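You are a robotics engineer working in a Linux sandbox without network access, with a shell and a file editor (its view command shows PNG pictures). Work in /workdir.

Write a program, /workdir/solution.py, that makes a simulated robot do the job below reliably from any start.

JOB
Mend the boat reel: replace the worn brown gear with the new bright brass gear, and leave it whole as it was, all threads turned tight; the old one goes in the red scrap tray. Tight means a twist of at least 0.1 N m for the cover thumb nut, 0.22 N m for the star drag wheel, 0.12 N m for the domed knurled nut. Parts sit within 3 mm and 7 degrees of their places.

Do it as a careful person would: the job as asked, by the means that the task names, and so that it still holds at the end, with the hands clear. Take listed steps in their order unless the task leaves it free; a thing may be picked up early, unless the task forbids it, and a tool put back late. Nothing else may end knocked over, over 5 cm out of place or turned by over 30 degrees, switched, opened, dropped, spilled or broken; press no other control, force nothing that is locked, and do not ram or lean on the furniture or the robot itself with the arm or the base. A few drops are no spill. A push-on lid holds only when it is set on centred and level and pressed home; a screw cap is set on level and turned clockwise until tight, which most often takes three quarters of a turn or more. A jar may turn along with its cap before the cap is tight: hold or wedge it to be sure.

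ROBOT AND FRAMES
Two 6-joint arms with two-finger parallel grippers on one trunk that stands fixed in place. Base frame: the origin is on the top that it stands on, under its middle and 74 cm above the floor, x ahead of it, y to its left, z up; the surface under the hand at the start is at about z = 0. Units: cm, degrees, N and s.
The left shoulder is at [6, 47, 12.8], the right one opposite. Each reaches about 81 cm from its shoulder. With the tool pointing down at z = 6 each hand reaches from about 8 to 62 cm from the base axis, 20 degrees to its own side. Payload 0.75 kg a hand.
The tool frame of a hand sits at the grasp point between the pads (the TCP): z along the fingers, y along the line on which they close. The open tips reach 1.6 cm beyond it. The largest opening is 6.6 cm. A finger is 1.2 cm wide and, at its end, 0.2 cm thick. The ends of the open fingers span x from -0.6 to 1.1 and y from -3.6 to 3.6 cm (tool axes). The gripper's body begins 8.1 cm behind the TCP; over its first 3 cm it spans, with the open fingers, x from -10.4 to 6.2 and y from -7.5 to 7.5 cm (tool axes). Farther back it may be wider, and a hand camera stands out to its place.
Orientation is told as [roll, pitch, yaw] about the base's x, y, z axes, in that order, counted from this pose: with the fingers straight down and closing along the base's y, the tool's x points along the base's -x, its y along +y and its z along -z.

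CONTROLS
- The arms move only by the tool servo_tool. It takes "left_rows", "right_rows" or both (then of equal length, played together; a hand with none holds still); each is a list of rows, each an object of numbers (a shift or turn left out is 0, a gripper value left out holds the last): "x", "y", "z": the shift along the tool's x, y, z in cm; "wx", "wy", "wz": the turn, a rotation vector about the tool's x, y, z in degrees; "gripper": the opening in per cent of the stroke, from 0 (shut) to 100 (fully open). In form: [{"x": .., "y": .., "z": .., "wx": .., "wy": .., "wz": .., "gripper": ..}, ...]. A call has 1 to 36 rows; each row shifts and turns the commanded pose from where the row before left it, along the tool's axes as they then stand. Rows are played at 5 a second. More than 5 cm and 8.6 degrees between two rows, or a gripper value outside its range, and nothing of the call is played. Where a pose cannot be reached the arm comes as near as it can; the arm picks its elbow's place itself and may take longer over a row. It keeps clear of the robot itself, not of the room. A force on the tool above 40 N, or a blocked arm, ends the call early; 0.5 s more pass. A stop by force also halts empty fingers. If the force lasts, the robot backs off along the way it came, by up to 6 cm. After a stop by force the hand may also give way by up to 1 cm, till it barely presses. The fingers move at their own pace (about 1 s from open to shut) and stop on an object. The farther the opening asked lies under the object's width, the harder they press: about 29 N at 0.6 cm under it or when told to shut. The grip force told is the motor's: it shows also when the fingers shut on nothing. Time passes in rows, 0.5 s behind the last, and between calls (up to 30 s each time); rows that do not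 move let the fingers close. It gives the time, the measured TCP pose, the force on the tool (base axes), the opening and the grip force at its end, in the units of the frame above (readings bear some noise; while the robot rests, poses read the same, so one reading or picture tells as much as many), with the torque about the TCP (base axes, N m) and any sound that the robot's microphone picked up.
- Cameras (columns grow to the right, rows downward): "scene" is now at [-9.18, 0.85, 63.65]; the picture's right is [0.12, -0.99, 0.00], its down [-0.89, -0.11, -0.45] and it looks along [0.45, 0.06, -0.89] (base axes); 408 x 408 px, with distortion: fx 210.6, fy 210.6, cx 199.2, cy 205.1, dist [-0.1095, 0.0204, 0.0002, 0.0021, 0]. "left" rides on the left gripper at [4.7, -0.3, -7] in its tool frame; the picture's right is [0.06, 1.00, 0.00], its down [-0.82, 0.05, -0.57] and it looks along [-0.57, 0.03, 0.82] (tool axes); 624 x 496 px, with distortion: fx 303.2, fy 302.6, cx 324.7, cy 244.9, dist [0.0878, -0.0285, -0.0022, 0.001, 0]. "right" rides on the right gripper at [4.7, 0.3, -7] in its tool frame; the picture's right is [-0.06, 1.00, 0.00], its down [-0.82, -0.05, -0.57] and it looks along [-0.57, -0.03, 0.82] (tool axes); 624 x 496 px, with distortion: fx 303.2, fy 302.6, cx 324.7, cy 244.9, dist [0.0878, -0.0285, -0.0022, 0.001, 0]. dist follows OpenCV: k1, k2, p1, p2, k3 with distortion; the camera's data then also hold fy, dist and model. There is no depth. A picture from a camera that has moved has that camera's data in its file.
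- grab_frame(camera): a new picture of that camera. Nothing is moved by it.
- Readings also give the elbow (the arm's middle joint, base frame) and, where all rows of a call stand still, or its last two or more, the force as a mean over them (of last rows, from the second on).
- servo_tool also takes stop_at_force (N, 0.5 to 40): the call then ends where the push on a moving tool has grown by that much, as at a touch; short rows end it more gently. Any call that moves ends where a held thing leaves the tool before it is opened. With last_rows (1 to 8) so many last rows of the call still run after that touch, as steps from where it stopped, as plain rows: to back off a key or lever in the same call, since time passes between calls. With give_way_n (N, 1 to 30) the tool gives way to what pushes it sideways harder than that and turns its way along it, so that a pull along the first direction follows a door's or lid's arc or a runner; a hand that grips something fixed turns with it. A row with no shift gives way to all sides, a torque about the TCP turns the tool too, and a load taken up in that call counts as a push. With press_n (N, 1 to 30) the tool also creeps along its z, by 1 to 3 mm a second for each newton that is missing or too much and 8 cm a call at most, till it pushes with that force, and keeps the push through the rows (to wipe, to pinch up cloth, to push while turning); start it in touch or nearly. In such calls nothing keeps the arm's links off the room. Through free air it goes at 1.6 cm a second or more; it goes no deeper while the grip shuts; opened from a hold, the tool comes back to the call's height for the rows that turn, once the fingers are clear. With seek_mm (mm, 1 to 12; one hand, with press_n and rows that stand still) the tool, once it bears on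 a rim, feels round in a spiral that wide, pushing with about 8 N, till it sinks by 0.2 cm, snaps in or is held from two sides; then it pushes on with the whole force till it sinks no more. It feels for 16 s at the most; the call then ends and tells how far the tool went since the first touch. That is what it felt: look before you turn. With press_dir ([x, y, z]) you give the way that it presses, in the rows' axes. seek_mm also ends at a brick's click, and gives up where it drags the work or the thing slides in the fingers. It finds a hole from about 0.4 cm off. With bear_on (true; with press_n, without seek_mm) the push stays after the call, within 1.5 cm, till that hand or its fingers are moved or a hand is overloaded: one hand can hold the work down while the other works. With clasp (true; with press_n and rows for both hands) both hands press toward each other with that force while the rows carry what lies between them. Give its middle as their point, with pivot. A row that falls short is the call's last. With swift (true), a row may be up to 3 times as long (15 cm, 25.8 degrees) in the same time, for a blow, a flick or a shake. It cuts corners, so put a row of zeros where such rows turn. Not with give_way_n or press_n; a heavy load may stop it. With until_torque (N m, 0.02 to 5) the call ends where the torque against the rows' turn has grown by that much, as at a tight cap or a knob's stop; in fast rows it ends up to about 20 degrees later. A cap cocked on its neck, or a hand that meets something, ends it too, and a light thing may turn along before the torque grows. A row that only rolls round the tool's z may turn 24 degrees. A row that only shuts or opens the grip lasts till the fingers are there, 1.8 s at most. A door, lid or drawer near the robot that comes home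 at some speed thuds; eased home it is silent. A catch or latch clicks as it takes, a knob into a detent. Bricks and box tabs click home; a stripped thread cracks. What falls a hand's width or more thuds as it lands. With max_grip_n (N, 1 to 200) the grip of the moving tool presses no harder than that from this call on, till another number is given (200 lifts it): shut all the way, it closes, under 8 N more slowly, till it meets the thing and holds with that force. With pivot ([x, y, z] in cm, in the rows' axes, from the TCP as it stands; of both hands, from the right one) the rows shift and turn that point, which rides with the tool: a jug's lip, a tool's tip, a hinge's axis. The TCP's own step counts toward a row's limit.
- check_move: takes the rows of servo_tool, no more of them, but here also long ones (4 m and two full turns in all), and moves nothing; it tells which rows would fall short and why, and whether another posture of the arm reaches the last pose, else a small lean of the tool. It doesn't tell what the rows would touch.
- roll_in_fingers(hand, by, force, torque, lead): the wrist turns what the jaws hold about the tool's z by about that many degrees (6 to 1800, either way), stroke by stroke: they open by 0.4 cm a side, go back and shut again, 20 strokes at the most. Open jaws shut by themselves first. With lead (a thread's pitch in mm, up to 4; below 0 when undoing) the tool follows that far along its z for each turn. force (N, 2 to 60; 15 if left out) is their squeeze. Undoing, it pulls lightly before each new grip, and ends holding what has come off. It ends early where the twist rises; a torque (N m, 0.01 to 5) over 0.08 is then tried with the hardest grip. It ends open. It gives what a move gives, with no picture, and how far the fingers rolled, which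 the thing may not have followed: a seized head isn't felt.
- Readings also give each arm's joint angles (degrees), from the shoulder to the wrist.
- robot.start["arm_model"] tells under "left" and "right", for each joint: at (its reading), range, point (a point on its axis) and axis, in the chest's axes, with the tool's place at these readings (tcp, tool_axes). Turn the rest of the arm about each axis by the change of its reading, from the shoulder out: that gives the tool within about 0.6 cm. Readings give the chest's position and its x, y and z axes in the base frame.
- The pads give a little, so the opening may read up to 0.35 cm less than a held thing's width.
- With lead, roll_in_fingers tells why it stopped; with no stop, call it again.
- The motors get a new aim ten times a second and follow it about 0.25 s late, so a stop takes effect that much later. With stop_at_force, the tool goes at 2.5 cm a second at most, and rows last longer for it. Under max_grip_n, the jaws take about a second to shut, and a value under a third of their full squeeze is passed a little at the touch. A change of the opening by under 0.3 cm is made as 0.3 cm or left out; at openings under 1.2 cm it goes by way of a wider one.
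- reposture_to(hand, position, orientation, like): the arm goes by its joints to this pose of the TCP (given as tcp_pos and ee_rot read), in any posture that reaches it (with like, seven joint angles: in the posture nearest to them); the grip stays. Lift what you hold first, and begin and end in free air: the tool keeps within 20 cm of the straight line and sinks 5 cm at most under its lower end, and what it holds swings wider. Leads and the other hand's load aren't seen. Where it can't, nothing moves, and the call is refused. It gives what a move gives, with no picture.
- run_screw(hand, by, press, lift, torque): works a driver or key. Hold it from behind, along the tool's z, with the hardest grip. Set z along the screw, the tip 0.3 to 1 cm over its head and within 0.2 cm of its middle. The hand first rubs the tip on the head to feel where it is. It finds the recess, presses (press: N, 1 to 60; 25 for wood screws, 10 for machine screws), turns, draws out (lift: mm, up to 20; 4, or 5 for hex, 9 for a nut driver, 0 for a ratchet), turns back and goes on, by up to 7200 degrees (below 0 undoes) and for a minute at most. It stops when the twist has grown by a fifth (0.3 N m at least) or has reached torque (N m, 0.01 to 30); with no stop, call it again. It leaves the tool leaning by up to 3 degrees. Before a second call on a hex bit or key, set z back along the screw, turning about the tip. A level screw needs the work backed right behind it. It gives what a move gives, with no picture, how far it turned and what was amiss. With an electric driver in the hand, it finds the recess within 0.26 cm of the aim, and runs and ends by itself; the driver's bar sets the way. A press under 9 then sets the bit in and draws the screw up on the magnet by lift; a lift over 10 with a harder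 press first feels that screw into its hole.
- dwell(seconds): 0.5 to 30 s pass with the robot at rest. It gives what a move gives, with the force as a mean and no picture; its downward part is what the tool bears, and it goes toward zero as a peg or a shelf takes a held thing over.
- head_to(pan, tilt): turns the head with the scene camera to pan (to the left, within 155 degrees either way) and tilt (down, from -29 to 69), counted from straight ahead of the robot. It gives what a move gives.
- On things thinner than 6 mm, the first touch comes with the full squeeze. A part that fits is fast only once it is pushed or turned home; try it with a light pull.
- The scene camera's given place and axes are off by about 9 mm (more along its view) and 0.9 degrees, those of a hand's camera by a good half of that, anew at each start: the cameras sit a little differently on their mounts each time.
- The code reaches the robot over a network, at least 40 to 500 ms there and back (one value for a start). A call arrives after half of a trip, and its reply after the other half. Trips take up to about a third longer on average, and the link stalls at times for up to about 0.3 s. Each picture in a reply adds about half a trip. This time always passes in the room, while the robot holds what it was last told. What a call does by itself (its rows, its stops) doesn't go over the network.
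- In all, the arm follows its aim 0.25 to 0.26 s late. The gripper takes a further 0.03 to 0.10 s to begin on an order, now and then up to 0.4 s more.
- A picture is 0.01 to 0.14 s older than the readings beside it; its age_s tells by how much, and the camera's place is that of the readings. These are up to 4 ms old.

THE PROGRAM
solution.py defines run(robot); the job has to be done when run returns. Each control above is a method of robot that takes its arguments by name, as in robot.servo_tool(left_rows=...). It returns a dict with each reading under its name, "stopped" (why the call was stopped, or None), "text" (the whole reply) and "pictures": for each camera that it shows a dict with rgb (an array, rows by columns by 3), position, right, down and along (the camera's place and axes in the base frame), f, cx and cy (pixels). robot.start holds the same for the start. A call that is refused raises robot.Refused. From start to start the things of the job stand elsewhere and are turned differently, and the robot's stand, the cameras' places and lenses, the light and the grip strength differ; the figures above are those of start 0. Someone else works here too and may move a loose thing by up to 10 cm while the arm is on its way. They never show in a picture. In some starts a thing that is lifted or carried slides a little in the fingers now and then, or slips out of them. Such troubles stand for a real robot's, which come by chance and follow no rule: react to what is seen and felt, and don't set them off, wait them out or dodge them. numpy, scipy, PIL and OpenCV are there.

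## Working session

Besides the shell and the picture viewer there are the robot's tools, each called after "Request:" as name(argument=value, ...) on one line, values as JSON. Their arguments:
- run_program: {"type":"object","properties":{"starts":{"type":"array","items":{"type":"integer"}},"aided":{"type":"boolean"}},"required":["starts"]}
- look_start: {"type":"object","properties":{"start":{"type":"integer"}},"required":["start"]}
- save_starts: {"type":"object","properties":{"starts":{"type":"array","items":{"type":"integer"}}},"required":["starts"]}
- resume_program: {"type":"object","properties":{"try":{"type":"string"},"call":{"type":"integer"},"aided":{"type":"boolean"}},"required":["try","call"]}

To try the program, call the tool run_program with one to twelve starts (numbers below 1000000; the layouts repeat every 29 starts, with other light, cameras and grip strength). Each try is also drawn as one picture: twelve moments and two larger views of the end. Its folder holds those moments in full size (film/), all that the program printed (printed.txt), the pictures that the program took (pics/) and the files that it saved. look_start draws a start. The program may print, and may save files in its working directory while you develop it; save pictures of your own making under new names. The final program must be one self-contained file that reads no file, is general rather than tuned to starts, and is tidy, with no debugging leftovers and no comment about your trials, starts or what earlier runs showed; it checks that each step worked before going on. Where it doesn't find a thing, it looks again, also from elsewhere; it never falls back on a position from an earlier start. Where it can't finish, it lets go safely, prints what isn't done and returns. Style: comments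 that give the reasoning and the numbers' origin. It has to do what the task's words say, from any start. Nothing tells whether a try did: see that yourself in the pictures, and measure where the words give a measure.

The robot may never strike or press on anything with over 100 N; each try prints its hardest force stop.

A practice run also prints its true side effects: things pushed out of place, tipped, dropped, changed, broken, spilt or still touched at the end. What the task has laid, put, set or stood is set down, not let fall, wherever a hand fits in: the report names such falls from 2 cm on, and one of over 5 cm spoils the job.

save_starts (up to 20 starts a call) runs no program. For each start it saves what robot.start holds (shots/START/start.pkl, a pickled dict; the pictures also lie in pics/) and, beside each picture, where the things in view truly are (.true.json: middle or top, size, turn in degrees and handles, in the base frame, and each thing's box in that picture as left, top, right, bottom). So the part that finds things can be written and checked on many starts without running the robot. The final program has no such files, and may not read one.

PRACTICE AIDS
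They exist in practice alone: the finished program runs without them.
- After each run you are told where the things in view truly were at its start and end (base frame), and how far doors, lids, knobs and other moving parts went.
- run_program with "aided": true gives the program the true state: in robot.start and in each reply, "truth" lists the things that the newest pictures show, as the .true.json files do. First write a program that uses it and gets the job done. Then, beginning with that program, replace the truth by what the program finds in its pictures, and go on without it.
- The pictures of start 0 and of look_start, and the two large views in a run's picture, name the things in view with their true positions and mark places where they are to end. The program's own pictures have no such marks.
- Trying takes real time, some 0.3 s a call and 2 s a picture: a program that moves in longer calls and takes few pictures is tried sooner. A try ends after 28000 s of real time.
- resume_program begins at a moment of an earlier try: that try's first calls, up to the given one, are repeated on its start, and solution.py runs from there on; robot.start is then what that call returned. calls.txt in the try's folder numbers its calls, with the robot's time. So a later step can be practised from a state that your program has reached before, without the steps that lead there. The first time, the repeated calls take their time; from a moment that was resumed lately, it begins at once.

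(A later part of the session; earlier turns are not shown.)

```bash
cd /workdir && ls && wc -l src/*.py dev/*.py && cat mk.sh && cat dev/hooks.py dev/main.py dev/embed.py
```

```text
__pycache__
dev
m.png
m2.png
mk.sh
pics
runs
shots
solution.py
src
start0
summ.py
    80 src/a_geom.py
   247 src/b_arm.py
   311 src/c_vision.py
    96 src/d_models.py
    52 src/e_eye.py
   110 src/f_bench.py
   527 src/g_job.py
    23 dev/ba.py
    14 dev/ba0.py
    37 dev/base0.py
    72 dev/base1.py
    12 dev/crop.py
    24 dev/e1.py
    17 dev/e2.py
    12 dev/e3.py
    14 dev/e4.py
    18 dev/e5.py
    12 dev/e6.py
    94 dev/edge0.py
     3 dev/embed.py
    53 dev/fing.py
    64 dev/hooks.py
    17 dev/kin0.py
    37 dev/lib.py
    16 dev/m1.py
    40 dev/m2.py
    11 dev/main.py
    12 dev/mont.py
    13 dev/plot.py
     5 dev/r1.py
    20 dev/reel0.py
    20 dev/s1.py
    18 dev/s2.py
    10 dev/s3.py
    14 dev/s4.py
    31 dev/vis0.py
    22 dev/x0.py
     9 dev/x1.py
    19 dev/x2.py
    20 dev/x3.py
    11 dev/x4.py
    40 dev/x5.py
    30 dev/x6.py
    13 dev/x7.py
    68 dev/x8.py
    16 dev/x9.py
  2404 total
#!/bin/bash
cd /workdir; cat src/[a-g]_*.py dev/hooks.py "$@" > solution.py; python3 -m py_compile solution.py
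import pickle, time
np.set_printoptions(precision=2,suppress=True,linewidth=200)
LOG=None; NPIC=[0]; NCALL=[0]
def log(*a):
    global LOG
    if LOG is None: LOG=open('log.txt','w')
    print(f'[{NCALL[0]}]',*a,file=LOG); LOG.flush()
def d6(M): return np.r_[M[:3,3],np.degrees(rotvec(M))]
def err6(a,G): return np.r_[a.pose[:3,3]-G[:3,3],np.degrees(rotvec(a.pose@inv(G)))]
def extra(r): return ' | '.join(l for l in r['text'].split('\n') if not l.startswith(('left_','right_','time','chest','head','left joints','right joints','taken','stops so far')))
class Spy:
    def __init__(s,r): s.r=r; s.start=r.start; s.Refused=r.Refused; s.truth=r.start.get('truth'); s.pic=None
    def __getattr__(s,n):
        def f(**k):
            r=getattr(s.r,n)(**k); NCALL[0]+=1
            if n=='grab_frame': s.truth=r.get('truth'); s.pic=r['pictures'][k['camera']]
            e=extra(r)
            if e: log('   >>',n,{a:b for a,b in k.items() if 'rows' not in a},e)
            return r
        return f
_look=Hand.look
def look(s):
    v=_look(s); p=s.robot.pic; v.name=f'p{NCALL[0]:04d}'; v.raw=p['rgb']
    d={k:x for k,x in p.items() if k!='rgb'}; d.update(truth=s.robot.truth,side=s.side,joints=s.joints,offsets=s.offsets,mount=s.mount,place=v.place,width=s.width,tool=s.pose,reel=getattr(s,'reel',None))
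    pickle.dump(d,open(v.name+'.pkl','wb')); cv2.imwrite(v.name+'.png',p['rgb'][:,:,::-1])
    return v
Hand.look=look
def tr(a,*names): return [(t['name'][:9],t['centre'],t['yaw'],t['tilt']) for t in a.robot.truth or [] if 'centre' in t and any(n in t['name'] for n in names)]
def sh(a,tag):
    m=inv(a.reel)@a.pose if getattr(a,'reel',None) is not None else a.pose
    log(tag,'t',a.reply['time'],m[:3,3],'tilt',np.degrees(m[:2,2]),'yaw %.1f'%yaw_of(m),'F',a.read('wrist_force'),'Tz',a.read('wrist_torque')[2],'w',a.width,a.read('gripper_force'))
REC=[]
_play=Arm.play
def play(s,path,opening=None,**k):
    q0=s.joints.copy(); a0=s.aim.copy(); r=_play(s,path,opening,**k)
    m,J=s.forward(s.joints,True); J=J.copy(); J[:3]/=100
    w=np.r_[s.read('wrist_force'),s.read('wrist_torque')]
    REC.append(dict(n=NCALL[0],side=s.side,t=s.reply['time'],q0=q0,a0=a0,path=np.array(path),q=s.joints.copy(),w=w,tau=J.T@w,J=J,m=m,stopped=r,k=k,opening=opening,width=s.width,tag=TAG[0]))
    return r
TAG=['']
Arm.play=play
def dump(): pickle.dump(REC,open('rec.pkl','wb'))
import base64,zlib
def save_state(name,**objs):
    keep={}
    for k,o in objs.items(): keep[k]={a:b for a,b in o.__dict__.items() if a not in('robot','reply')} if hasattr(o,'__dict__') else o
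    keep['n']=NCALL[0]; pickle.dump(keep,open(f'state_{name}.pkl','wb')); log('CHECKPOINT',name); dump()
def load_hand(robot,d):
    h=object.__new__(Hand); h.__dict__.update(d); h.robot=robot; h.reply=robot.start; return h
KEYS={'domed nut':'domed','handle':'twin','star drag wheel':'star','spacer sleeve':'sleeve','far thumb nut':'thumb','near thumb nut':'thumb','cover':'case','worn gear':'worn','new gear':'bright'}
def truth(job,part): return 'TRUE '+' '.join(f"{t['centre']} y{t['yaw']:.0f} t{t['tilt']}" for t in job.robot.truth or [] if 'centre' in t and KEYS[part.name] in t['name'])
PEEK=[False]
def peek(job,part):
    if not PEEK[0]: return ''
    return job.hand.look().name+' '+truth(job,part)
def TWISTS(part): return [1.5*part.tight]*2
def save_job(job,k):
    H=[{a:b for a,b in h.__dict__.items() if a not in('robot','reply')} for h in job.hands]
    o=job.overview
    pickle.dump(dict(H=H,hand=job.hands.index(job.hand),parts=[(p.where,p.pose) for p in job.parts],reel=job.reel,tray=job.tray,err=job.scene_error,bare=o.bare,foreign=o.foreign,k=k,n=NCALL[0]),open(f'state_{k}.pkl','wb')); log('CHECKPOINT',k,'t',job.hand.reply['time']); dump()
def load_job(robot,S):
    job=Job(robot); job.hands=[load_hand(robot,h) for h in S['H']]; job.hand=job.hands[S['hand']]; NCALL[0]=S['n']
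    for p,x in zip(job.parts,S['parts']): p.is_at(*x)
    job.reel,job.tray,job.scene_error=S['reel'],S['tray'],S['err']; job.overview=object.__new__(Overview); job.overview.bare,job.overview.foreign=S['bare'],S['foreign']; return job
LAST=99
def run(robot):
    robot=Spy(robot)
    if 'STATE_BYTES' in globals(): S=pickle.loads(STATE_BYTES); job=load_job(robot,S); k0=S['k']
    else: job=Job(robot); job.find_reel(); k0=0
    try:
        for k,(step,part) in list(enumerate(job.plan()))[k0:LAST]:
            save_job(job,k); log('STEP',step.__name__,part.name); job.do(step,part)
        save_job(job,k+1); job.stand_aside(job.hand); log('DONE'); print('DONE')
    except Trouble as t: log('GAVE UP',t); print('GAVE UP',t)
    finally: dump()
import sys,base64,zlib,pickle
b=open(sys.argv[1],'rb').read()
open('/workdir/solution.py','a').write(f"\nSTATE_BYTES=zlib.decompress(base64.b64decode({base64.b64encode(zlib.compress(b))!r}))\n")
```

```bash
cd /workdir && cat src/g_job.py
```

```text
# ----------------------------------------------------------------------------
# The job
# ----------------------------------------------------------------------------

SWEEP = 160.0       # a stroke takes the wrist from this angle to its opposite
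PITCH = 0.1         # of all the threads


def hand_points(opening):
    """The underside of fingers, camera and body, in the tool's frame."""
    fingers = [(x, side * (opening / 2 + y), z) for side in (1, -1) for xs, y, z in
               (((-0.3, 1), 0.2, 1.6), ((-0.6, 1.2), 0.8, 0), ((-1.3, 1.7), 1.7, -2), ((-2.6, 3.1), 4, -4.2)) for x in xs]
    camera = [(x, y, -5) for x in (3, 7.5) for y in (-2.3, 2.3)]
    body = [(x, y, -8.1) for x in np.linspace(-10.4, 6.2, 7) for y in np.linspace(-7.5, 7.5, 7)]
    return np.array(fingers + camera + body)


class Job:
    def __init__(self, robot):
        self.robot = robot
        self.hands = [Hand(robot, "left"), Hand(robot, "right")]
        self.hand = None
        self.parts = reel_parts()
        *self.stack, self.worn, self.new = self.parts
        self.new.is_at("lost", None)
        self.reel = self.overview = self.tray = None
        self.scene_error = pose()
        self.false_leads = []

    # ---- getting one's bearings

    def reel_solids(self, without=None):
        return FRAME + [solid for part in self.parts if part.where == "reel" and part is not without
                        for solid in placed(part.solids, part.pose)]

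    def stand_aside(self, hand):
        """Out of the other arm's way and the scene camera's view, and above the leaflets."""
        goal = hand_down((28, 40 * hand.sign, 32))
        if spacing(hand.pose[:3, 3], goal[:3, 3]) > 3:
            hand.travel(goal)

    def survey(self, pan=0, tilt=65):
        for hand in self.hands:
            self.stand_aside(hand)
        self.robot.head_to(pan=pan, tilt=tilt)
        view = View(self.robot.grab_frame(camera="scene")["pictures"]["scene"])
        view.place = self.scene_error @ view.place
        self.overview = Overview(view)
        return self.overview

    def surveys(self):
        for pan, tilt in ((0, 65), (20, 55), (-20, 55)):
            yield self.survey(pan, tilt)

    def find_reel(self):
        for overview in self.surveys():
            self.reel = overview.reel(self.reel_solids())
            if self.reel is not None:
                break
        else:
            raise Trouble("the reel is not to be seen")
        self.hands.sort(key=lambda hand: spacing(hand.shoulder, self.reel[:3, 3]) - 2.5 * hand.sign)
        self.use(self.hands[0])
        self.scene_error = self.hand.reel @ inv(self.reel)
        self.reel = self.hand.reel
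        overview.view.place = self.scene_error @ overview.view.place
        self.overview = Overview(overview.view)

    def use(self, hand):
        for other in self.hands:
            if other is not hand:
                self.stand_aside(other)
        self.hand = hand
        if hand.reel is None:
            self.calibrate(hand)

    def calibrate(self, hand):
        """The readings are degrees off, so each arm first studies its fingers and the reel."""
        reel = self.reel
        inward = unit((hand.shoulder - reel[:3, 3]) * [1, 1, 0])

        def go(back, height, wrist):
            hand.move(hand.down_at(reel[:3, 3] + back * inward + [0, 0, height], wrist * hand.sign))

        for wrist in (0, -90, 90):
            go(22, 24, wrist)
            quality = hand.calibrate_camera()
            log('cam', hand.side, quality, d6(hand.mount))  #D
            if quality > 0.7:
                break
        for back, height, wrist in ((16, 20.5, 0), (7, 23, 50), (0, 21, -60), (12, 20, -25), (0, 21, -15), (3, 21, 100)):
            go(back, height, wrist)
            view = hand.look()
            m, solids = inv(view.place) @ reel, self.reel_solids()
            fit = Fit(view, slide(view, m, solids, view.screens, 60)[0], solids, view.screens, m, np.array([2, 2, 2, 4, 4, 4]))
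            if fit.quality > 0.55:
                hand.sightings.append((hand.joints, fit.m, fit.firmness))
                reel = hand.calibrate_joints(reel)
            log('calib', view.name, round(fit.quality, 2), d6(inv(m @ pose([0,0,14])) @ fit.m @ pose([0,0,14])), np.degrees(hand.offsets), d6(reel)[[0,1,5]])  #D
            if len(hand.sightings) == 5:
                break
        if len(hand.sightings) < 3:
            raise Trouble(f"the {hand.side} camera does not make out the reel")
        hand.reel = reel

    # ---- close looks

    def look(self):
        """A picture from the hand at work; it also tells how a held part lies in the fingers."""
        hand = self.hand
        view = hand.look()
        for part in self.parts:
            if part.where == "hand":
                if not hand.holds(part):
                    raise Trouble(f"the {part.name} has slipped")
                m, doubt = inv(hand.mount) @ part.pose, np.array([0.25, 0.25, 0.2, 3, 3, 3])
                fit = Fit(view, m, part.solids, view.screens, m, doubt)
                if fit.quality < 0.65:
                    starts = [slide(view, pose((0, 0, depth)) @ m, part.solids, view.screens, 30)[0] for depth in (0, 0.3, 0.6)]
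                    fit = max([fit] + [Fit(view, start, part.solids, view.screens, start, 2 * doubt) for start in starts],
                              key=lambda f: f.quality + 0.08 * (f is fit))
                log('inhand', view.name, part.name, round(fit.quality, 2), d6(inv(m) @ fit.m))  #D
                if fit.quality > 0.3:
                    part.pose = hand.mount @ fit.m
                view.screens += placed(part.solids, fit.m)
        return view

    def see_reel(self):
        """Renew the reel's pose: what is left of the arm's errors changes with its posture."""
        view, solids = self.look(), self.reel_solids()
        m = inv(view.place) @ self.hand.reel
        fit = Fit(view, slide(view, m, solids, view.screens, 8)[0], solids, view.screens, m, np.array([0.2, 0.2, 0.2, 0.5, 0.5, 0.5]))
        log('reel', view.name, round(fit.quality, 2), d6(inv(m @ pose([0,0,14])) @ fit.m @ pose([0,0,14])))  #D
        if fit.quality > 0.55:
            self.hand.reel = view.place @ fit.m
        return view

    def see_on_pin(self, part, view):
        """Is the part on its pin? If so, its pose there is renewed."""
        reel = inv(view.place) @ self.hand.reel
        screens = view.screens + placed(self.reel_solids(part), reel)
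        turns = np.arange(0, part.period, 12) if 0 < part.period < 360 else [0]
        guesses = [reel @ part.seat @ upright((0, 0, z), yaw) for z in (0, 0.4, 0.8, 1.4) for yaw in turns]
        guesses.sort(key=lambda m: -slide(view, m, part.solids, screens, 2)[1])
        fits = [Fit(view, m, part.solids, screens, m, np.array([0.04, 0.04, 0.4, 3, 3, 10])) for m in guesses[:4]]
        fit = max(fits, key=lambda f: f.quality)
        log('onpin', view.name, part.name, round(fit.quality, 2), d6(inv(reel @ part.seat) @ fit.m), truth(self, part))  #D
        if fit.quality > 0.45:
            part.is_at("reel", inv(reel) @ fit.m)
        return fit.quality > 0.45

    def see_on_bench(self, part, radius):
        """Is the part within that many cm of where it is thought to be? If so, its pose is renewed."""
        view = self.look()
        view.screens += placed(self.reel_solids(), inv(view.place) @ self.hand.reel)
        m = inv(view.place) @ slide_level(view, part.pose, part.solids, part.middle, radius)[0]
        fit = Fit(view, m, part.solids, view.screens, m, np.array([1, 1, 0.15, 1, 1, 15]))
        free = Fit(view, m, part.solids, view.screens, m, np.array([1, 1, 0.7, 15, 15, 15]), (9, 7, 5, 4, 3, 2, 2))
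        log('onbench', view.name, part.name, round(fit.quality, 2), round(free.quality, 2), d6(view.place @ fit.m), d6(inv(fit.m) @ free.m), truth(self, part))  #D
        if free.quality > fit.quality + 0.06:
            fit = free
        if fit.quality < 0.5 or fit.outline.tint(fit.m) < 0.6:
            return False
        part.pose = view.place @ fit.m
        return True

    def search(self, part):
        """Look for a lost part: on its pin, round where it was last, then all over the bench."""
        allowed = ~self.overview.foreign | (spacing(CELLS, self.reel[:3, 3]) < 15)
        known = [(apply(p.pose, p.middle), min(p.radius, 3)) for p in self.parts if p.where == "bench"]
        for place, radius in known + [(place, 1.5) for p, place in self.false_leads if p is part]:
            allowed &= spacing(CELLS, place) > radius + 0.5
        attitudes = [upright(yaw=yaw) for yaw in np.arange(0, part.period or 1, 15)]

        def views():
            if part.pose is not None:
                last = part.pose[:3, 3]
                for wrist in (0, 120, -120):
                    self.hand.grip(STROKE)
                    self.hand.travel(self.hand.down_at([*last[:2], TRAVEL], wrist))
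                    view = self.look()
                    if spacing(last, self.reel[:3, 3]) < 8 and self.see_on_pin(part, view):
                        return
                    yield view, spacing(CELLS, last) < 16
            for overview in self.surveys():
                yield overview.view, True

        for view, region in views():
            view.screens += placed(self.reel_solids(), inv(view.place) @ self.reel)
            found = sightings_of(part, view, attitudes, allowed & region)
            log('search', part.name, getattr(view, 'name', 'scene'), [(round(float(s), 2), m[:3, 3]) for s, m in found[:1]], truth(self, part))  #D
            if found and found[0][0] > 0.55:
                part.is_at("bench", found[0][1])
                return
        if part.where == "lost":
            raise Trouble(f"the {part.name} is nowhere to be seen")

    # ---- choosing places and grips

    def free_spot(self, part, hands):
        """Bare bench that these hands reach, with room for the part, the fingers and the hand."""
        room = cv2.distanceTransform(self.overview.bare.astype(np.uint8), cv2.DIST_L2, 5) * CELL
        for other in self.parts:
            if other.where == "bench":
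                for point in apply(other.pose, other.points[::6]):
                    room = np.minimum(room, spacing(CELLS, point) - 0.7)
        # The hand's body sweeps 10.4 cm round its axis; the leaflet stands behind the reel.
        shaft = self.reel[:3, 3]
        margins = [room - max(part.radius, 2.6), spacing(CELLS, 0) - 13, spacing(CELLS, shaft) - 12,
                   shaft[0] + 7 - CELLS[..., 0], np.full(room.shape, 1.3)]
        for hand in hands:
            margins += [spacing(CELLS, hand.shoulder) - 17, 56.5 - spacing(CELLS, hand.shoulder)]
        merit = np.min(margins, 0) - 0.01 * spacing(CELLS, shaft) - 0.05 * room
        log('spot', part.name, CELLS.reshape(-1, 3)[merit.argmax()], np.min(margins, 0).ravel()[merit.argmax()])  #D
        return CELLS.reshape(-1, 3)[merit.argmax()]

    def obstacles(self, part):
        """What stands round a part on the bench, as upright cylinders: x, y, top, radius."""
        rows = [(0, 0, 70, 3), (0, 0, 1, 5.3)] + [(*hand.shoulder[:2], 25, 9) for hand in self.hands]
        points = [apply(self.reel, solid.samples[::3, :3]) for solid in self.reel_solids()]
        points += [apply(p.pose, p.points[::3]) for p in self.parts if p.where == "bench" and p is not part]
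        away = spacing(CELLS, apply(part.pose, part.middle))
        points.append(CELLS[~self.overview.bare & (away > part.radius + 1) & (away < 6)] + [0, 0, 0.8])
        points = np.vstack(points)
        return np.vstack([rows, np.c_[points, np.full(len(points), 0.4)]])

    def best_grip(self, part):
        hand, things, points = self.hand, self.obstacles(part), hand_points(part.opening)
        lying = upright(part.pose[:3, 3], yaw_of(part.pose)) if lean_of(part.pose) < 7 else part.pose

        def cost(grip):
            goal = lying @ grip
            at = apply(goal, points)[:, None]
            gaps = np.maximum(spacing(at, things[:, :3]) - things[:, 3], at[..., 2] - things[:, 2]).min(1)
            awkward = part.period == 360 and abs(hand.wrist_at(hand.reel @ part.seat @ grip)) > 120
            return ((np.maximum(1.5 - gaps, 0) ** 2).sum() + (hand.wrist_at(goal) / SWEEP) ** 2 + 2 * awkward
                    + 100 * (abs(hand.wrist_at(goal)) > SWEEP))
        return lying @ min(part.grips, key=cost)

    def grip_on_reel(self, part, wrist=0.0):
        """The grip on a part that sits on its pin, with the wrist as near to that angle as it can be."""
        hand = self.hand
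        level = hand.reel @ upright([*part.seat[:2, 3], part.pose[2, 3]], yaw_of(part.pose))
        if not part.period:
            return hand.down_at((level @ part.grips[0])[:3, 3], wrist)
        return min((level @ grip for grip in part.grips),
                   key=lambda goal: abs(hand.wrist_at(goal) - wrist) + 360 * (abs(hand.wrist_at(goal)) > SWEEP + 4))

    def hands_for(self, place, height):
        return [hand for hand in self.hands if hand.reaches(hand.down_at([*place[:2], height], 0))]

    # ---- at the bench

    def pick_up(self, part):
        hand = self.hand
        hand.grip(STROKE)
        hand.travel(backed(self.best_grip(part), 7))
        for radius in (3, 1.5, 1.5):
            before = part.pose
            if not self.see_on_bench(part, radius):
                self.false_leads.append((part, apply(before, part.middle)))
                part.is_at("lost", before)
                raise Trouble(f"the {part.name} is not where it was")
            goal = self.best_grip(part)
            if radius < 3 and spacing(before[:3, 3], part.pose[:3, 3]) < 0.4:
                break
            hand.move(backed(goal, 3.6))
        hand.grip(part.opening)
        hand.move(backed(goal, 3), backed(goal, 1.8))
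        if not hand.creep(goal, 0.5) and np.linalg.norm(hand.pose[:3, 3] - goal[:3, 3]) > 0.4:
            raise Trouble(f"the fingers do not get down round the {part.name}")
        hand.settle(goal, 0.12, 0.2)
        hand.close_on(part)
        held = inv(hand.pose) @ part.pose
        part.is_at("hand", pose((0, -held[1, 3], 0)) @ held)
        self.false_leads = []
        log('picked', part.name, hand.width, d6(inv(goal) @ hand.pose))  #D
        hand.move(backed(hand.pose, 1.5), step=0.5)

    def fetch(self, part, hands):
        """Get the part into one of these hands; the other one brings it nearer if need be."""
        if part.where == "bench":
            able = self.hands_for(part.pose[:3, 3], 7) or [min(self.hands, key=lambda h: spacing(h.shoulder, part.pose[:3, 3]))]
            self.use(next((hand for hand in able if hand in hands), able[0]))
            self.pick_up(part)
        if self.hand not in hands:
            self.lay_aside(part, self.hands)
            self.use(hands[0])
            self.pick_up(part)

    def lay_down(self, part, spot, ground):
        """Set the held part down, if a last look shows nothing but that ground at the spot."""
        hand = self.hand
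        yaw = hand.natural_yaw(spot) + np.clip(hand.wrist, -60, 60) - yaw_of(inv(part.pose))
        lying = resting(part, spot, upright(yaw=yaw))
        lying[2, 3] = spot[2]
        hand.travel(raised(lying @ inv(part.pose), 9), roll=12)
        view = self.look()
        cells = CELLS[spacing(CELLS, spot) < min(part.radius + 1.5, 4)] + [0, 0, spot[2]]
        cells = cells[view.sees(cells)]
        log('ground', view.name, len(cells), len(cells) and view.tinted(ground, view.where(cells)).mean())  #D
        if len(cells) and view.tinted(ground, view.where(cells)).mean() < 0.85:
            return False
        goal = lying @ inv(part.pose)
        hand.move(raised(goal, 4), raised(goal, 1.8), step=1.5)
        if not hand.holds(part):
            raise Trouble(f"the {part.name} has slipped")
        hand.creep(raised(goal, -0.1), 0.4)
        hand.relax()
        released = hand.pose @ part.pose
        part.is_at("bench", upright([*released[:2, 3], spot[2]], yaw_of(released)))
        hand.grip(part.opening)
        hand.move(raised(hand.pose, 1.5), raised(hand.pose, 4), step=1)
        log('laid', part.name, d6(released))  #D
        if not self.see_on_bench(part, 1.5):
            part.is_at("lost", part.pose)
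            raise Trouble(f"the {part.name} does not lie where it was put")
        return True

    def lay_aside(self, part, hands):
        if not self.lay_down(part, self.free_spot(part, hands), "bench"):
            self.survey()
            raise Trouble(f"something lies where the {part.name} was to go")

    # ---- at the reel

    def reach_round(self, part, wrist=0.0):
        """Bring the open fingers down round a part on the reel, after a look at it."""
        hand = self.hand
        hand.grip(STROKE if part.period else part.opening)
        hand.travel(raised(self.grip_on_reel(part, wrist), 3.5))
        if not self.see_on_pin(part, self.see_reel()):
            part.is_at("lost", hand.reel @ part.seat)
            raise Trouble(f"the {part.name} is not on the reel")
        goal = self.grip_on_reel(part, hand.wrist_at(hand.pose))
        hand.grip(part.opening)
        hand.move(raised(goal, 2))
        if not hand.creep(goal, 0.45) and hand.pose[2, 3] > goal[2, 3] + 0.35:
            raise Trouble(f"the fingers do not get down round the {part.name}")
        hand.settle(goal)

    def regrip(self, part, wrist, squeeze=True):
        """Let go, swing the wrist back and take hold again. Without a squeeze the fingers just
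        stand between the star's arms, centred, so that the wrist alone can turn it."""
        hand = self.hand
        goal = self.grip_on_reel(part, wrist)
        hand.grip(4.8 if part.period else part.opening)
        if part.period:
            hand.creep(raised(self.grip_on_reel(part, hand.wrist), 1.4), 0.5)
            hand.move(raised(goal, 1.5))
            hand.settle(raised(goal, 1.3), 0.1, 0.3)
            if not hand.creep(goal, 0.4) and hand.pose[2, 3] > goal[2, 3] + 0.35:
                raise Trouble(f"the fingers do not get between the arms of the {part.name}")
            if not squeeze:
                goal[:2, 3] = apply(hand.reel, part.pose[:3, 3] * [0, 0, 1] + [0, 0, 1.6])[:2]
        else:
            hand.spin(wrist - hand.wrist_at(hand.pose))
        hand.settle(goal, 0.08, 0.15)
        if squeeze or not part.period:
            hand.close_on(part)
        hand.relax()

    def turn(self, part, degrees, step, **options):
        """Turn the part on its thread; gives the angle turned and whether the twist ended it."""
        hand = self.hand
        before = hand.wrist
        stopped = hand.spin(degrees, step, **options)
        turned = hand.wrist - before
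        part.pose = part.pose @ upright((0, 0, PITCH * turned / 360), turned)
        part.pose[2, 3] = np.clip(part.pose[2, 3], part.seat[2, 3], part.seat[2, 3] + part.thread)
        log('turn', part.name, round(turned), options, 'Tz', hand.read('wrist_torque')[2], 'w', hand.width, (inv(hand.reel @ part.seat) @ hand.pose)[:3, 3], peek(self, part))  #D
        return turned, bool(stopped and "torque" in stopped)

    def unscrew(self, part):
        """Undo it by its thread's length, then in smaller strokes until it can be lifted."""
        hand = self.hand
        hand.close_on(part)
        left = (part.seat[2, 3] + part.thread - part.pose[2, 3]) / PITCH * 360
        left -= self.turn(part, 36, 6)[0]
        for _ in range(20):
            self.regrip(part, -SWEEP, squeeze=False)
            stroke = 288 if part.period else 2 * SWEEP
            left -= self.turn(part, stroke if left > 0 else stroke / 2, 15 if part.period else 23)[0]
            if left < -30:
                if part.period:
                    hand.settle(self.grip_on_reel(part, hand.wrist))
                    hand.close_on(part)
                if self.lift(part, part.pose[2, 3] + 0.7):
                    return
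        raise Trouble(f"the {part.name} does not come off its thread")

    def lift(self, part, height):
        """Draw the gripped part up its pin; False if it stays behind."""
        hand = self.hand
        on_reel = part.pose if part.where == "reel" else inv(hand.reel) @ hand.pose @ part.pose
        held = inv(hand.pose) @ hand.reel @ on_reel
        goal = hand_down(hand.pose[:3, 3] + [0, 0, height - on_reel[2, 3]], yaw_of(hand.pose))
        lifted = hand.creep(goal, 0.5, play=0.1) and hand.holds(part)
        log('lift', part.name, lifted, hand.width, hand.read('wrist_force'))  #D
        if lifted:
            part.is_at("hand", held)
        return lifted

    def take_off(self, part):
        self.reach_round(part, -SWEEP / 2 if part.thread else 0)
        if part.thread:
            self.unscrew(part)
        else:
            self.hand.close_on(part)
        if not self.lift(part, (STUD_TOP if part.seat[0, 3] else SHAFT_TOP) + 0.5):
            raise Trouble(f"the {part.name} does not come off")

    def put_on(self, part):
        """Lower the held part onto its pin, as far as its seat or the start of its thread."""
        hand = self.hand
        wrist = SWEEP / 2 if part.thread else 0
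        yaw = min(np.arange(0, 360, part.period or 5),
                  key=lambda yaw: abs(hand.wrist_at(hand.reel @ part.seat @ upright(yaw=yaw) @ inv(part.pose)) - wrist))
        rest = part.seat[2, 3] + part.thread

        def over(height, shift=(0, 0)):
            return hand.reel @ upright([*(part.seat[:2, 3] + shift), height], yaw) @ inv(part.pose)

        def reached():
            return inv(hand.reel) @ hand.pose @ part.pose

        hand.travel(over(SHAFT_TOP + 1.2), roll=12)
        self.see_reel()
        for shift in ((0, 0), (0, 0), (0.12, 0), (-0.12, 0), (0, 0.12), (0, -0.12)):
            if abs(reached()[2, 3] - part.pin_top - 1) > 0.6:
                hand.creep(over(part.pin_top + 0.8), 0.6)
                self.see_reel()
            hand.creep(over(part.pin_top + 0.35, shift))
            hand.settle(over(part.pin_top + 0.25, shift), 0.05, 0.2)
            log('over', part.name, reached()[:3, 3] - part.seat[:3, 3])  #D
            if hand.creep(over(max(part.pin_top - 0.6, rest - 0.1), shift), 0.2):
                hand.creep(over(rest - 0.05), 0.35, play=0.08)
            log('lowered', part.name, d6(inv(part.seat) @ reached()), hand.read('wrist_force'), peek(self, part))  #D
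            if not hand.holds(part):
                raise Trouble(f"the {part.name} has slipped")
            if reached()[2, 3] < rest + (0.17 if part.thread else 0.3):
                hand.relax()
                part.is_at("reel", upright([*part.seat[:2, 3], rest], yaw_of(reached())))
                return
        raise Trouble(f"the {part.name} does not go onto its pin")

    def screw_on(self, part):
        """Run it down in long strokes until it meets its seat, then tighten it slowly."""
        total = 0
        for _ in range(12):
            self.regrip(part, SWEEP, squeeze=False)
            turned, met = self.turn(part, -288 if part.period else -2 * SWEEP, 15 if part.period else 23, until_torque=0.08)
            total -= turned
            if met:
                break
        log('ran down', part.name, round(total))  #D
        for twist in TWISTS(part):
            self.regrip(part, 30)
            self.turn(part, -40, 2, until_torque=twist)

    def withdraw(self, part):
        hand = self.hand
        hand.grip(part.opening)
        hand.move(raised(hand.pose, 1.5), raised(self.grip_on_reel(part, hand.wrist), 3.5), step=0.7)

    # ---- the steps; each goes on from wherever its part now is

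    def remove(self, part):
        if part.where == "reel":
            self.use(self.hands[0])
            self.take_off(part)
        if part.where == "hand":
            self.lay_aside(part, [self.hand])

    def scrap(self, part):
        if self.tray is None:
            self.tray = next((tray for tray in map(Overview.tray, self.surveys()) if tray is not None), None)
            log('tray', self.tray)  #D
        if self.tray is None:
            raise Trouble("the scrap tray is not to be seen")
        hands = self.hands_for(self.tray, 7)
        if part.where == "reel":
            self.use(next((hand for hand in self.hands_for(self.reel[:3, 3], TRAVEL) if hand in hands), self.hands[0]))
            self.take_off(part)
        self.fetch(part, hands)
        if not self.lay_down(part, self.tray, "red"):
            self.tray = None
            raise Trouble("the scrap tray is not where it was")

    def mount(self, part):
        if part.where == "reel":
            self.reach_round(part, 0)
        else:
            self.fetch(part, self.hands_for(self.reel[:3, 3], TRAVEL) if part is self.new else self.hands[:1])
            self.put_on(part)
        if part.thread:
            self.screw_on(part)
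        self.withdraw(part)
        if not self.see_on_pin(part, self.see_reel()):
            part.is_at("lost", self.reel @ part.seat)
            raise Trouble(f"the {part.name} is not on the reel")

    def recover(self, part):
        """After a mishap: see whether the part is still held, and get the hand clear."""
        hand = self.hand
        if part.where == "hand" and not hand.holds(part):
            part.is_at("lost", hand.pose @ part.pose)
        if part.where != "hand" and hand.width > 0.5:
            hand.grip(max(hand.width, part.opening))
        hand.move(raised(hand.pose, 1.5), *hand.way_up(hand.pose), step=1)

    def do(self, step, part, tries=8):
        for left in range(tries)[::-1]:
            try:
                if part.where == "lost":
                    self.search(part)
                return step(part)
            except Trouble as trouble:
                log('TROUBLE', trouble)  #D
                self.recover(part)
                if not left:
                    raise

    def plan(self):
        return ([(self.remove, part) for part in self.stack] + [(self.scrap, self.worn), (self.mount, self.new)]
                + [(self.mount, part) for part in self.stack[::-1]])
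```

```bash
cd /workdir && cat src/a_geom.py src/b_arm.py
```

```text
import cv2
import numpy as np
from scipy.optimize import least_squares
from scipy.spatial.transform import Rotation

# ----------------------------------------------------------------------------
# Poses: 4 x 4 matrices, lengths in cm
# ----------------------------------------------------------------------------

FINGERS_DOWN = np.diag([-1.0, 1.0, -1.0])


def unit(v):
    return v / (np.linalg.norm(v, axis=-1, keepdims=True) + 1e-12)


def rot(vector):
    return cv2.Rodrigues(np.asarray(vector, float))[0]


def rotvec(matrix):
    return Rotation.from_matrix(matrix[:3, :3]).as_rotvec()


def pose(place=(0, 0, 0), axes=np.eye(3)):
    m = np.eye(4)
    m[:3, :3], m[:3, 3] = axes, place
    return m


def inv(m):
    return pose(-m[:3, :3].T @ m[:3, 3], m[:3, :3].T)


def apply(m, points):
    return np.asarray(points, float) @ m[:3, :3].T + m[:3, 3]


def from_six(six):
    return pose(six[:3], rot(six[3:]))


def to_six(m):
    return np.r_[m[:3, 3], rotvec(m)]


def upright(place=(0, 0, 0), yaw=0.0):
    return pose(place, rot([0, 0, np.radians(yaw)]))


def hand_down(place, yaw=0.0):
    return upright(place, yaw) @ pose(axes=FINGERS_DOWN)


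def raised(m, by):
    return pose((0, 0, by)) @ m


def backed(m, by):
    return m @ pose((0, 0, -by))


def yaw_of(m):
    """Heading of the y axis, which an upright part and a downward hand share."""
    return np.degrees(np.arctan2(-m[0, 1], m[1, 1]))


def lean_of(m):
    return np.degrees(np.arccos(np.clip(m[2, 2], -1, 1)))


def wrap(angle, period=360.0):
    return (angle + period / 2) % period - period / 2


def nearest_rotation(matrix):
    u, _, vt = np.linalg.svd(matrix)
    return u @ vt


# ----------------------------------------------------------------------------
# One arm: kinematics, moves and the fight against joint friction
# ----------------------------------------------------------------------------

STROKE = 6.6                    # largest opening
JOINTS = [0, 1, 3, 4, 5, 6]     # the third of the seven readings is a dummy
WRIST = np.eye(6)[5]
WRIST_RANGE = 170.0             # of 175 degrees either way
# A joint starts to move only when its command leads it by half of this (measured with
# small steps to and fro; the lower figures, so that a correction never overshoots).
DEAD_BAND = np.radians([0.3, 1.7, 0.4, 0.25, 0.1, 0.1])
HAND = 20.0                     # from the wrist to the TCP
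REACH = 59.0                    # from the shoulder to the wrist; stretched out it is 60.6
TRAVEL = 20.0                   # at this height of the TCP every held part clears the reel


class Trouble(Exception):
    """A step did not work."""


class Arm:
    """All poses are those of the arm's model with its joint offsets corrected."""

    def __init__(self, robot, side):
        self.robot, self.side = robot, side
        self.sign = 1 if side == "left" else -1
        self.reply = robot.start
        model = robot.start["arm_model"][side]
        self.zero = np.radians(model["at"])[JOINTS]
        self.limits = np.radians(model["range"])[JOINTS]
        self.points = np.array(model["point"])[JOINTS]
        self.axes = unit(np.array(model["axis"])[JOINTS])
        self.tool = pose(model["tcp"], nearest_rotation(np.array(model["tool_axes"]).T))
        self.chest = pose(robot.start["chest position"])
        self.shoulder = apply(self.chest, self.points[1])
        self.offsets = np.zeros(6)
        self.take(robot.start)
        self.aim = self.joints.copy()
        self.pushed = np.zeros(6)

    def read(self, name):
        return np.array(self.reply[f"{self.side}_{name}"])

    @property
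    def pose(self):
        return self.forward(self.joints + self.offsets)

    @property
    def wrist(self):
        return np.degrees(self.joints[5])

    @property
    def width(self):
        return float(self.read("gripper_width"))

    def take(self, reply):
        """Keep a reply. The pose is told more finely than the joints, so solve for these."""
        self.reply = reply
        turn = Rotation.from_euler("xyz", self.read("ee_rot"), degrees=True).as_matrix()
        told = pose(self.read("tcp_pos"), turn @ FINGERS_DOWN)
        self.joints = self.solve(told, np.radians(self.read("joint angles"))[JOINTS])

    def forward(self, joints, jacobian=False):
        m, axes, points = self.chest, [], []
        for axis, point, angle in zip(self.axes, self.points, joints - self.zero):
            axes.append(m[:3, :3] @ axis)
            points.append(apply(m, point))
            turn = rot(axis * angle)
            m = m @ pose(point - turn @ point, turn)
        m = m @ self.tool
        if jacobian:
            return m, np.hstack([np.cross(axes, m[:3, 3] - np.array(points)), axes]).T
        return m

    def solve(self, goal, joints):
        """Damped inverse kinematics; a radian counts as the hand's length."""
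        joints = joints.copy()
        for _ in range(40):
            m, jac = self.forward(joints, True)
            jac[3:] *= HAND
            miss = np.r_[goal[:3, 3] - m[:3, 3], HAND * rotvec(goal @ inv(m))]
            if np.abs(miss).max() < 1e-3:
                break
            step = np.linalg.solve(jac.T @ jac + 0.05 * np.eye(6), jac.T @ miss)
            joints += step * min(1, 0.4 / np.abs(step).max())
        return joints

    def joints_for(self, goal):
        """Start from the first posture, swung toward the goal, so that the elbow stays up."""
        seed, here = self.zero.copy(), self.forward(self.zero)
        seed[0] += self.axes[0, 2] * np.radians(self.natural_yaw(goal[:3, 3]) - self.natural_yaw(here[:3, 3]))
        seed[5] += np.radians(wrap(yaw_of(goal) - yaw_of(self.forward(seed))))
        return self.solve(goal, seed) - self.offsets

    def natural_yaw(self, place):
        """The hand's yaw there when the wrist is in the middle of its range."""
        away = np.asarray(place)[:2] - self.shoulder[:2]
        return np.degrees(np.arctan2(away[1], away[0]))

    def wrist_at(self, goal):
        return wrap(yaw_of(goal) - self.natural_yaw(goal[:3, 3]))

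    def down_at(self, place, wrist):
        return hand_down(place, self.natural_yaw(place) + wrist)

    def within_reach(self, goal):
        """The pose drawn in level toward the shoulder, as far as that is needed."""
        away = apply(goal, (0, 0, -HAND)) - self.shoulder
        excess = np.linalg.norm(away[:2]) - np.sqrt(REACH ** 2 - away[2] ** 2)
        return pose(-max(excess, 0) * unit(away * [1, 1, 0])) @ goal

    def reaches(self, goal):
        return np.allclose(self.within_reach(goal), goal)

    def play(self, path, opening=None, **options):
        """Play a list of commanded joint positions; tells why it was stopped, if it was."""
        for first in range(0, len(path), 36):
            rows, before, last = [], self.joints, self.forward(self.aim)
            for joints in path[first:first + 36]:
                step = to_six(inv(last) @ self.forward(joints))
                step[3:] = np.degrees(step[3:])
                rows.append(dict(zip(("x", "y", "z", "wx", "wy", "wz"), map(float, step))))
                change = joints - self.aim
                self.pushed = np.clip(self.pushed + change, -DEAD_BAND / 2, DEAD_BAND / 2)
                self.aim, last = joints, self.forward(joints)
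            if opening is not None:
                rows[0]["gripper"] = float(np.clip(100 * opening / STROKE, 0, 100))
            self.take(self.robot.servo_tool(**{f"{self.side}_rows": rows}, **options))
            stopped = self.reply["stopped"] or ("out of reach" if "out of reach" in self.reply["text"] else None)
            if stopped or "press_n" in options:
                self.forget_aim()
            if stopped:
                return stopped
        return None

    def forget_aim(self):
        self.aim, self.pushed = self.joints.copy(), np.zeros(6)

    def path_to(self, *goals, step=2.5, turn=5.0, roll=23.0):
        """Commands that take the joints along straight lines through the goals.

        A joint that has to turn back gets the slack of its dead band added."""
        path, joints, aim, pushed = [], self.joints, self.aim, self.pushed
        for goal in goals:
            # The wrist goes the way round that its range allows, and big rolls come first.
            spin = wrap(self.joints_for(goal)[5], 2 * np.pi) - joints[5]
            stops = []
            if abs(spin) > np.radians(30):
                count = int(abs(spin) / np.radians(roll)) + 1
                stops = [joints + WRIST * spin * k / count for k in range(1, count + 1)]
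            at = stops[-1] if stops else joints
            start = self.forward(at + self.offsets)
            shift, swing = goal[:3, 3] - start[:3, 3], rotvec(inv(start) @ goal)
            count = int(max(np.linalg.norm(shift) / step, np.degrees(np.linalg.norm(swing)) / turn)) + 1
            for share in np.arange(1, count + 1) / count:
                between = pose(start[:3, 3] + share * shift, start[:3, :3] @ rot(share * swing))
                at = self.solve(between, at + self.offsets) - self.offsets
                stops.append(at)
            for stop in stops:
                lead = np.clip(pushed + 4 * (stop - joints), -DEAD_BAND / 2, DEAD_BAND / 2)
                joints, aim, pushed = stop, aim + stop - joints + lead - pushed, lead
                path.append(aim)
        return path

    def move(self, *goals, **pace):
        return self.play(self.path_to(*map(self.within_reach, goals), **pace))

    def way_up(self, start):
        """Poses from there up to the travel height; the hand comes level on the way."""
        heights = np.r_[np.arange(start[2, 3] + 5, TRAVEL - 1, 5), max(TRAVEL, start[2, 3])]
        return [self.within_reach(hand_down([*start[:2, 3], z], yaw_of(start))) for z in heights]

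    def travel(self, goal, roll=23.0):
        """Up, across and down. The wrist rolls at the end that is farther from the head's post."""
        up, down = self.way_up(self.pose), self.way_up(goal)[::-1]
        if np.linalg.norm(up[-1][:2, 3]) < np.linalg.norm(down[0][:2, 3]):
            up.append(self.down_at(down[0][:3, 3], np.clip(self.wrist, -160, 160)))
        stopped = self.move(*up, *down, goal, roll=roll)
        if stopped:
            raise Trouble(f"the {self.side} arm was stopped on its way ({stopped})")

    def nudge(self, goal):
        """A small step with the shoulder, whose friction is by far the worst, left at rest.

        The hand may lean a degree for it. Each step scatters by half a millimetre, so only
        a part of the sideways error is corrected."""
        m, jac = self.forward(self.joints + self.offsets, True)
        miss = np.r_[goal[:3, 3] - m[:3, 3], rotvec(goal @ inv(m))]
        if np.linalg.norm(miss[3:5]) > np.radians(1.3) or abs(miss[5]) > 0.1 or np.linalg.norm(miss[:3]) > 1:
            return self.move(goal)
        weight = np.array([1, 1, 1, 2, 2, HAND])
        jac[:, 1] = 0
        step = np.linalg.lstsq(jac * weight[:, None], miss * weight * [0.6, 0.6, 1, 0.6, 0.6, 0.6], rcond=None)[0]
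        lead = np.clip(self.pushed + 4 * step, -DEAD_BAND / 2, DEAD_BAND / 2) * [1, 0, 1, 1, 1, 1]
        stopped = self.play([self.aim + step + lead - self.pushed])
        if not stopped:
            self.pushed = lead
        return stopped

    def settle(self, goal, sideways=0.07, upward=0.12):
        for _ in range(8):
            miss = goal[:3, 3] - self.pose[:3, 3]
            if np.linalg.norm(miss[:2]) < sideways and abs(miss[2]) < upward:
                return True
            if self.nudge(goal):
                break
        return False

    def creep(self, goal, step=0.3, play=0.0):
        """Go along the tool's axis to the goal in small steps; False if something is in the way.

        Friction alone holds the hand back by up to 0.5 cm; 0.75 cm is a push of about 10 N.
        Sideways errors within `play` are left, so as not to fight a pin that guides the part."""
        def place():
            return apply(inv(goal), self.pose[:3, 3])
        way, lag, free = -np.sign(place()[2]), 0.0, self.aim
        while -way * place()[2] > 0.06:
            before = place()
            asked = np.clip(abs(before[2]), 0.12, 0.2 if lag > 0.25 else step)
            kept = before[:2] * min(1, play / (np.linalg.norm(before[:2]) + 1e-9))
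            if self.nudge(goal @ pose([*kept, before[2] + way * asked])):
                return False
            gone = way * (place()[2] - before[2])
            lag = 0.0 if gone > 0.6 * asked else lag + asked - gone
            if lag == 0:
                free = self.aim
            if lag > 0.75:
                self.play([free])
                return False
        return True

    def spin(self, degrees, step=23.0, **options):
        """Turn the wrist joint alone (positive undoes); friction locks all the others."""
        now = np.degrees(self.aim[5])
        degrees = np.clip(now + degrees, -WRIST_RANGE, WRIST_RANGE) - now
        count = int(abs(degrees) / step) + 1
        return self.play([self.aim + WRIST * np.radians(degrees) * k / count for k in range(1, count + 1)], **options)

    def relax(self):
        """Centre the commands in the dead bands, so that nothing drives the arm on."""
        if np.abs(self.pushed[:5]).max() > 1e-6:
            self.play([self.aim - self.pushed])

    def grip(self, opening, **options):
        return self.play([self.aim], opening, **options)
```

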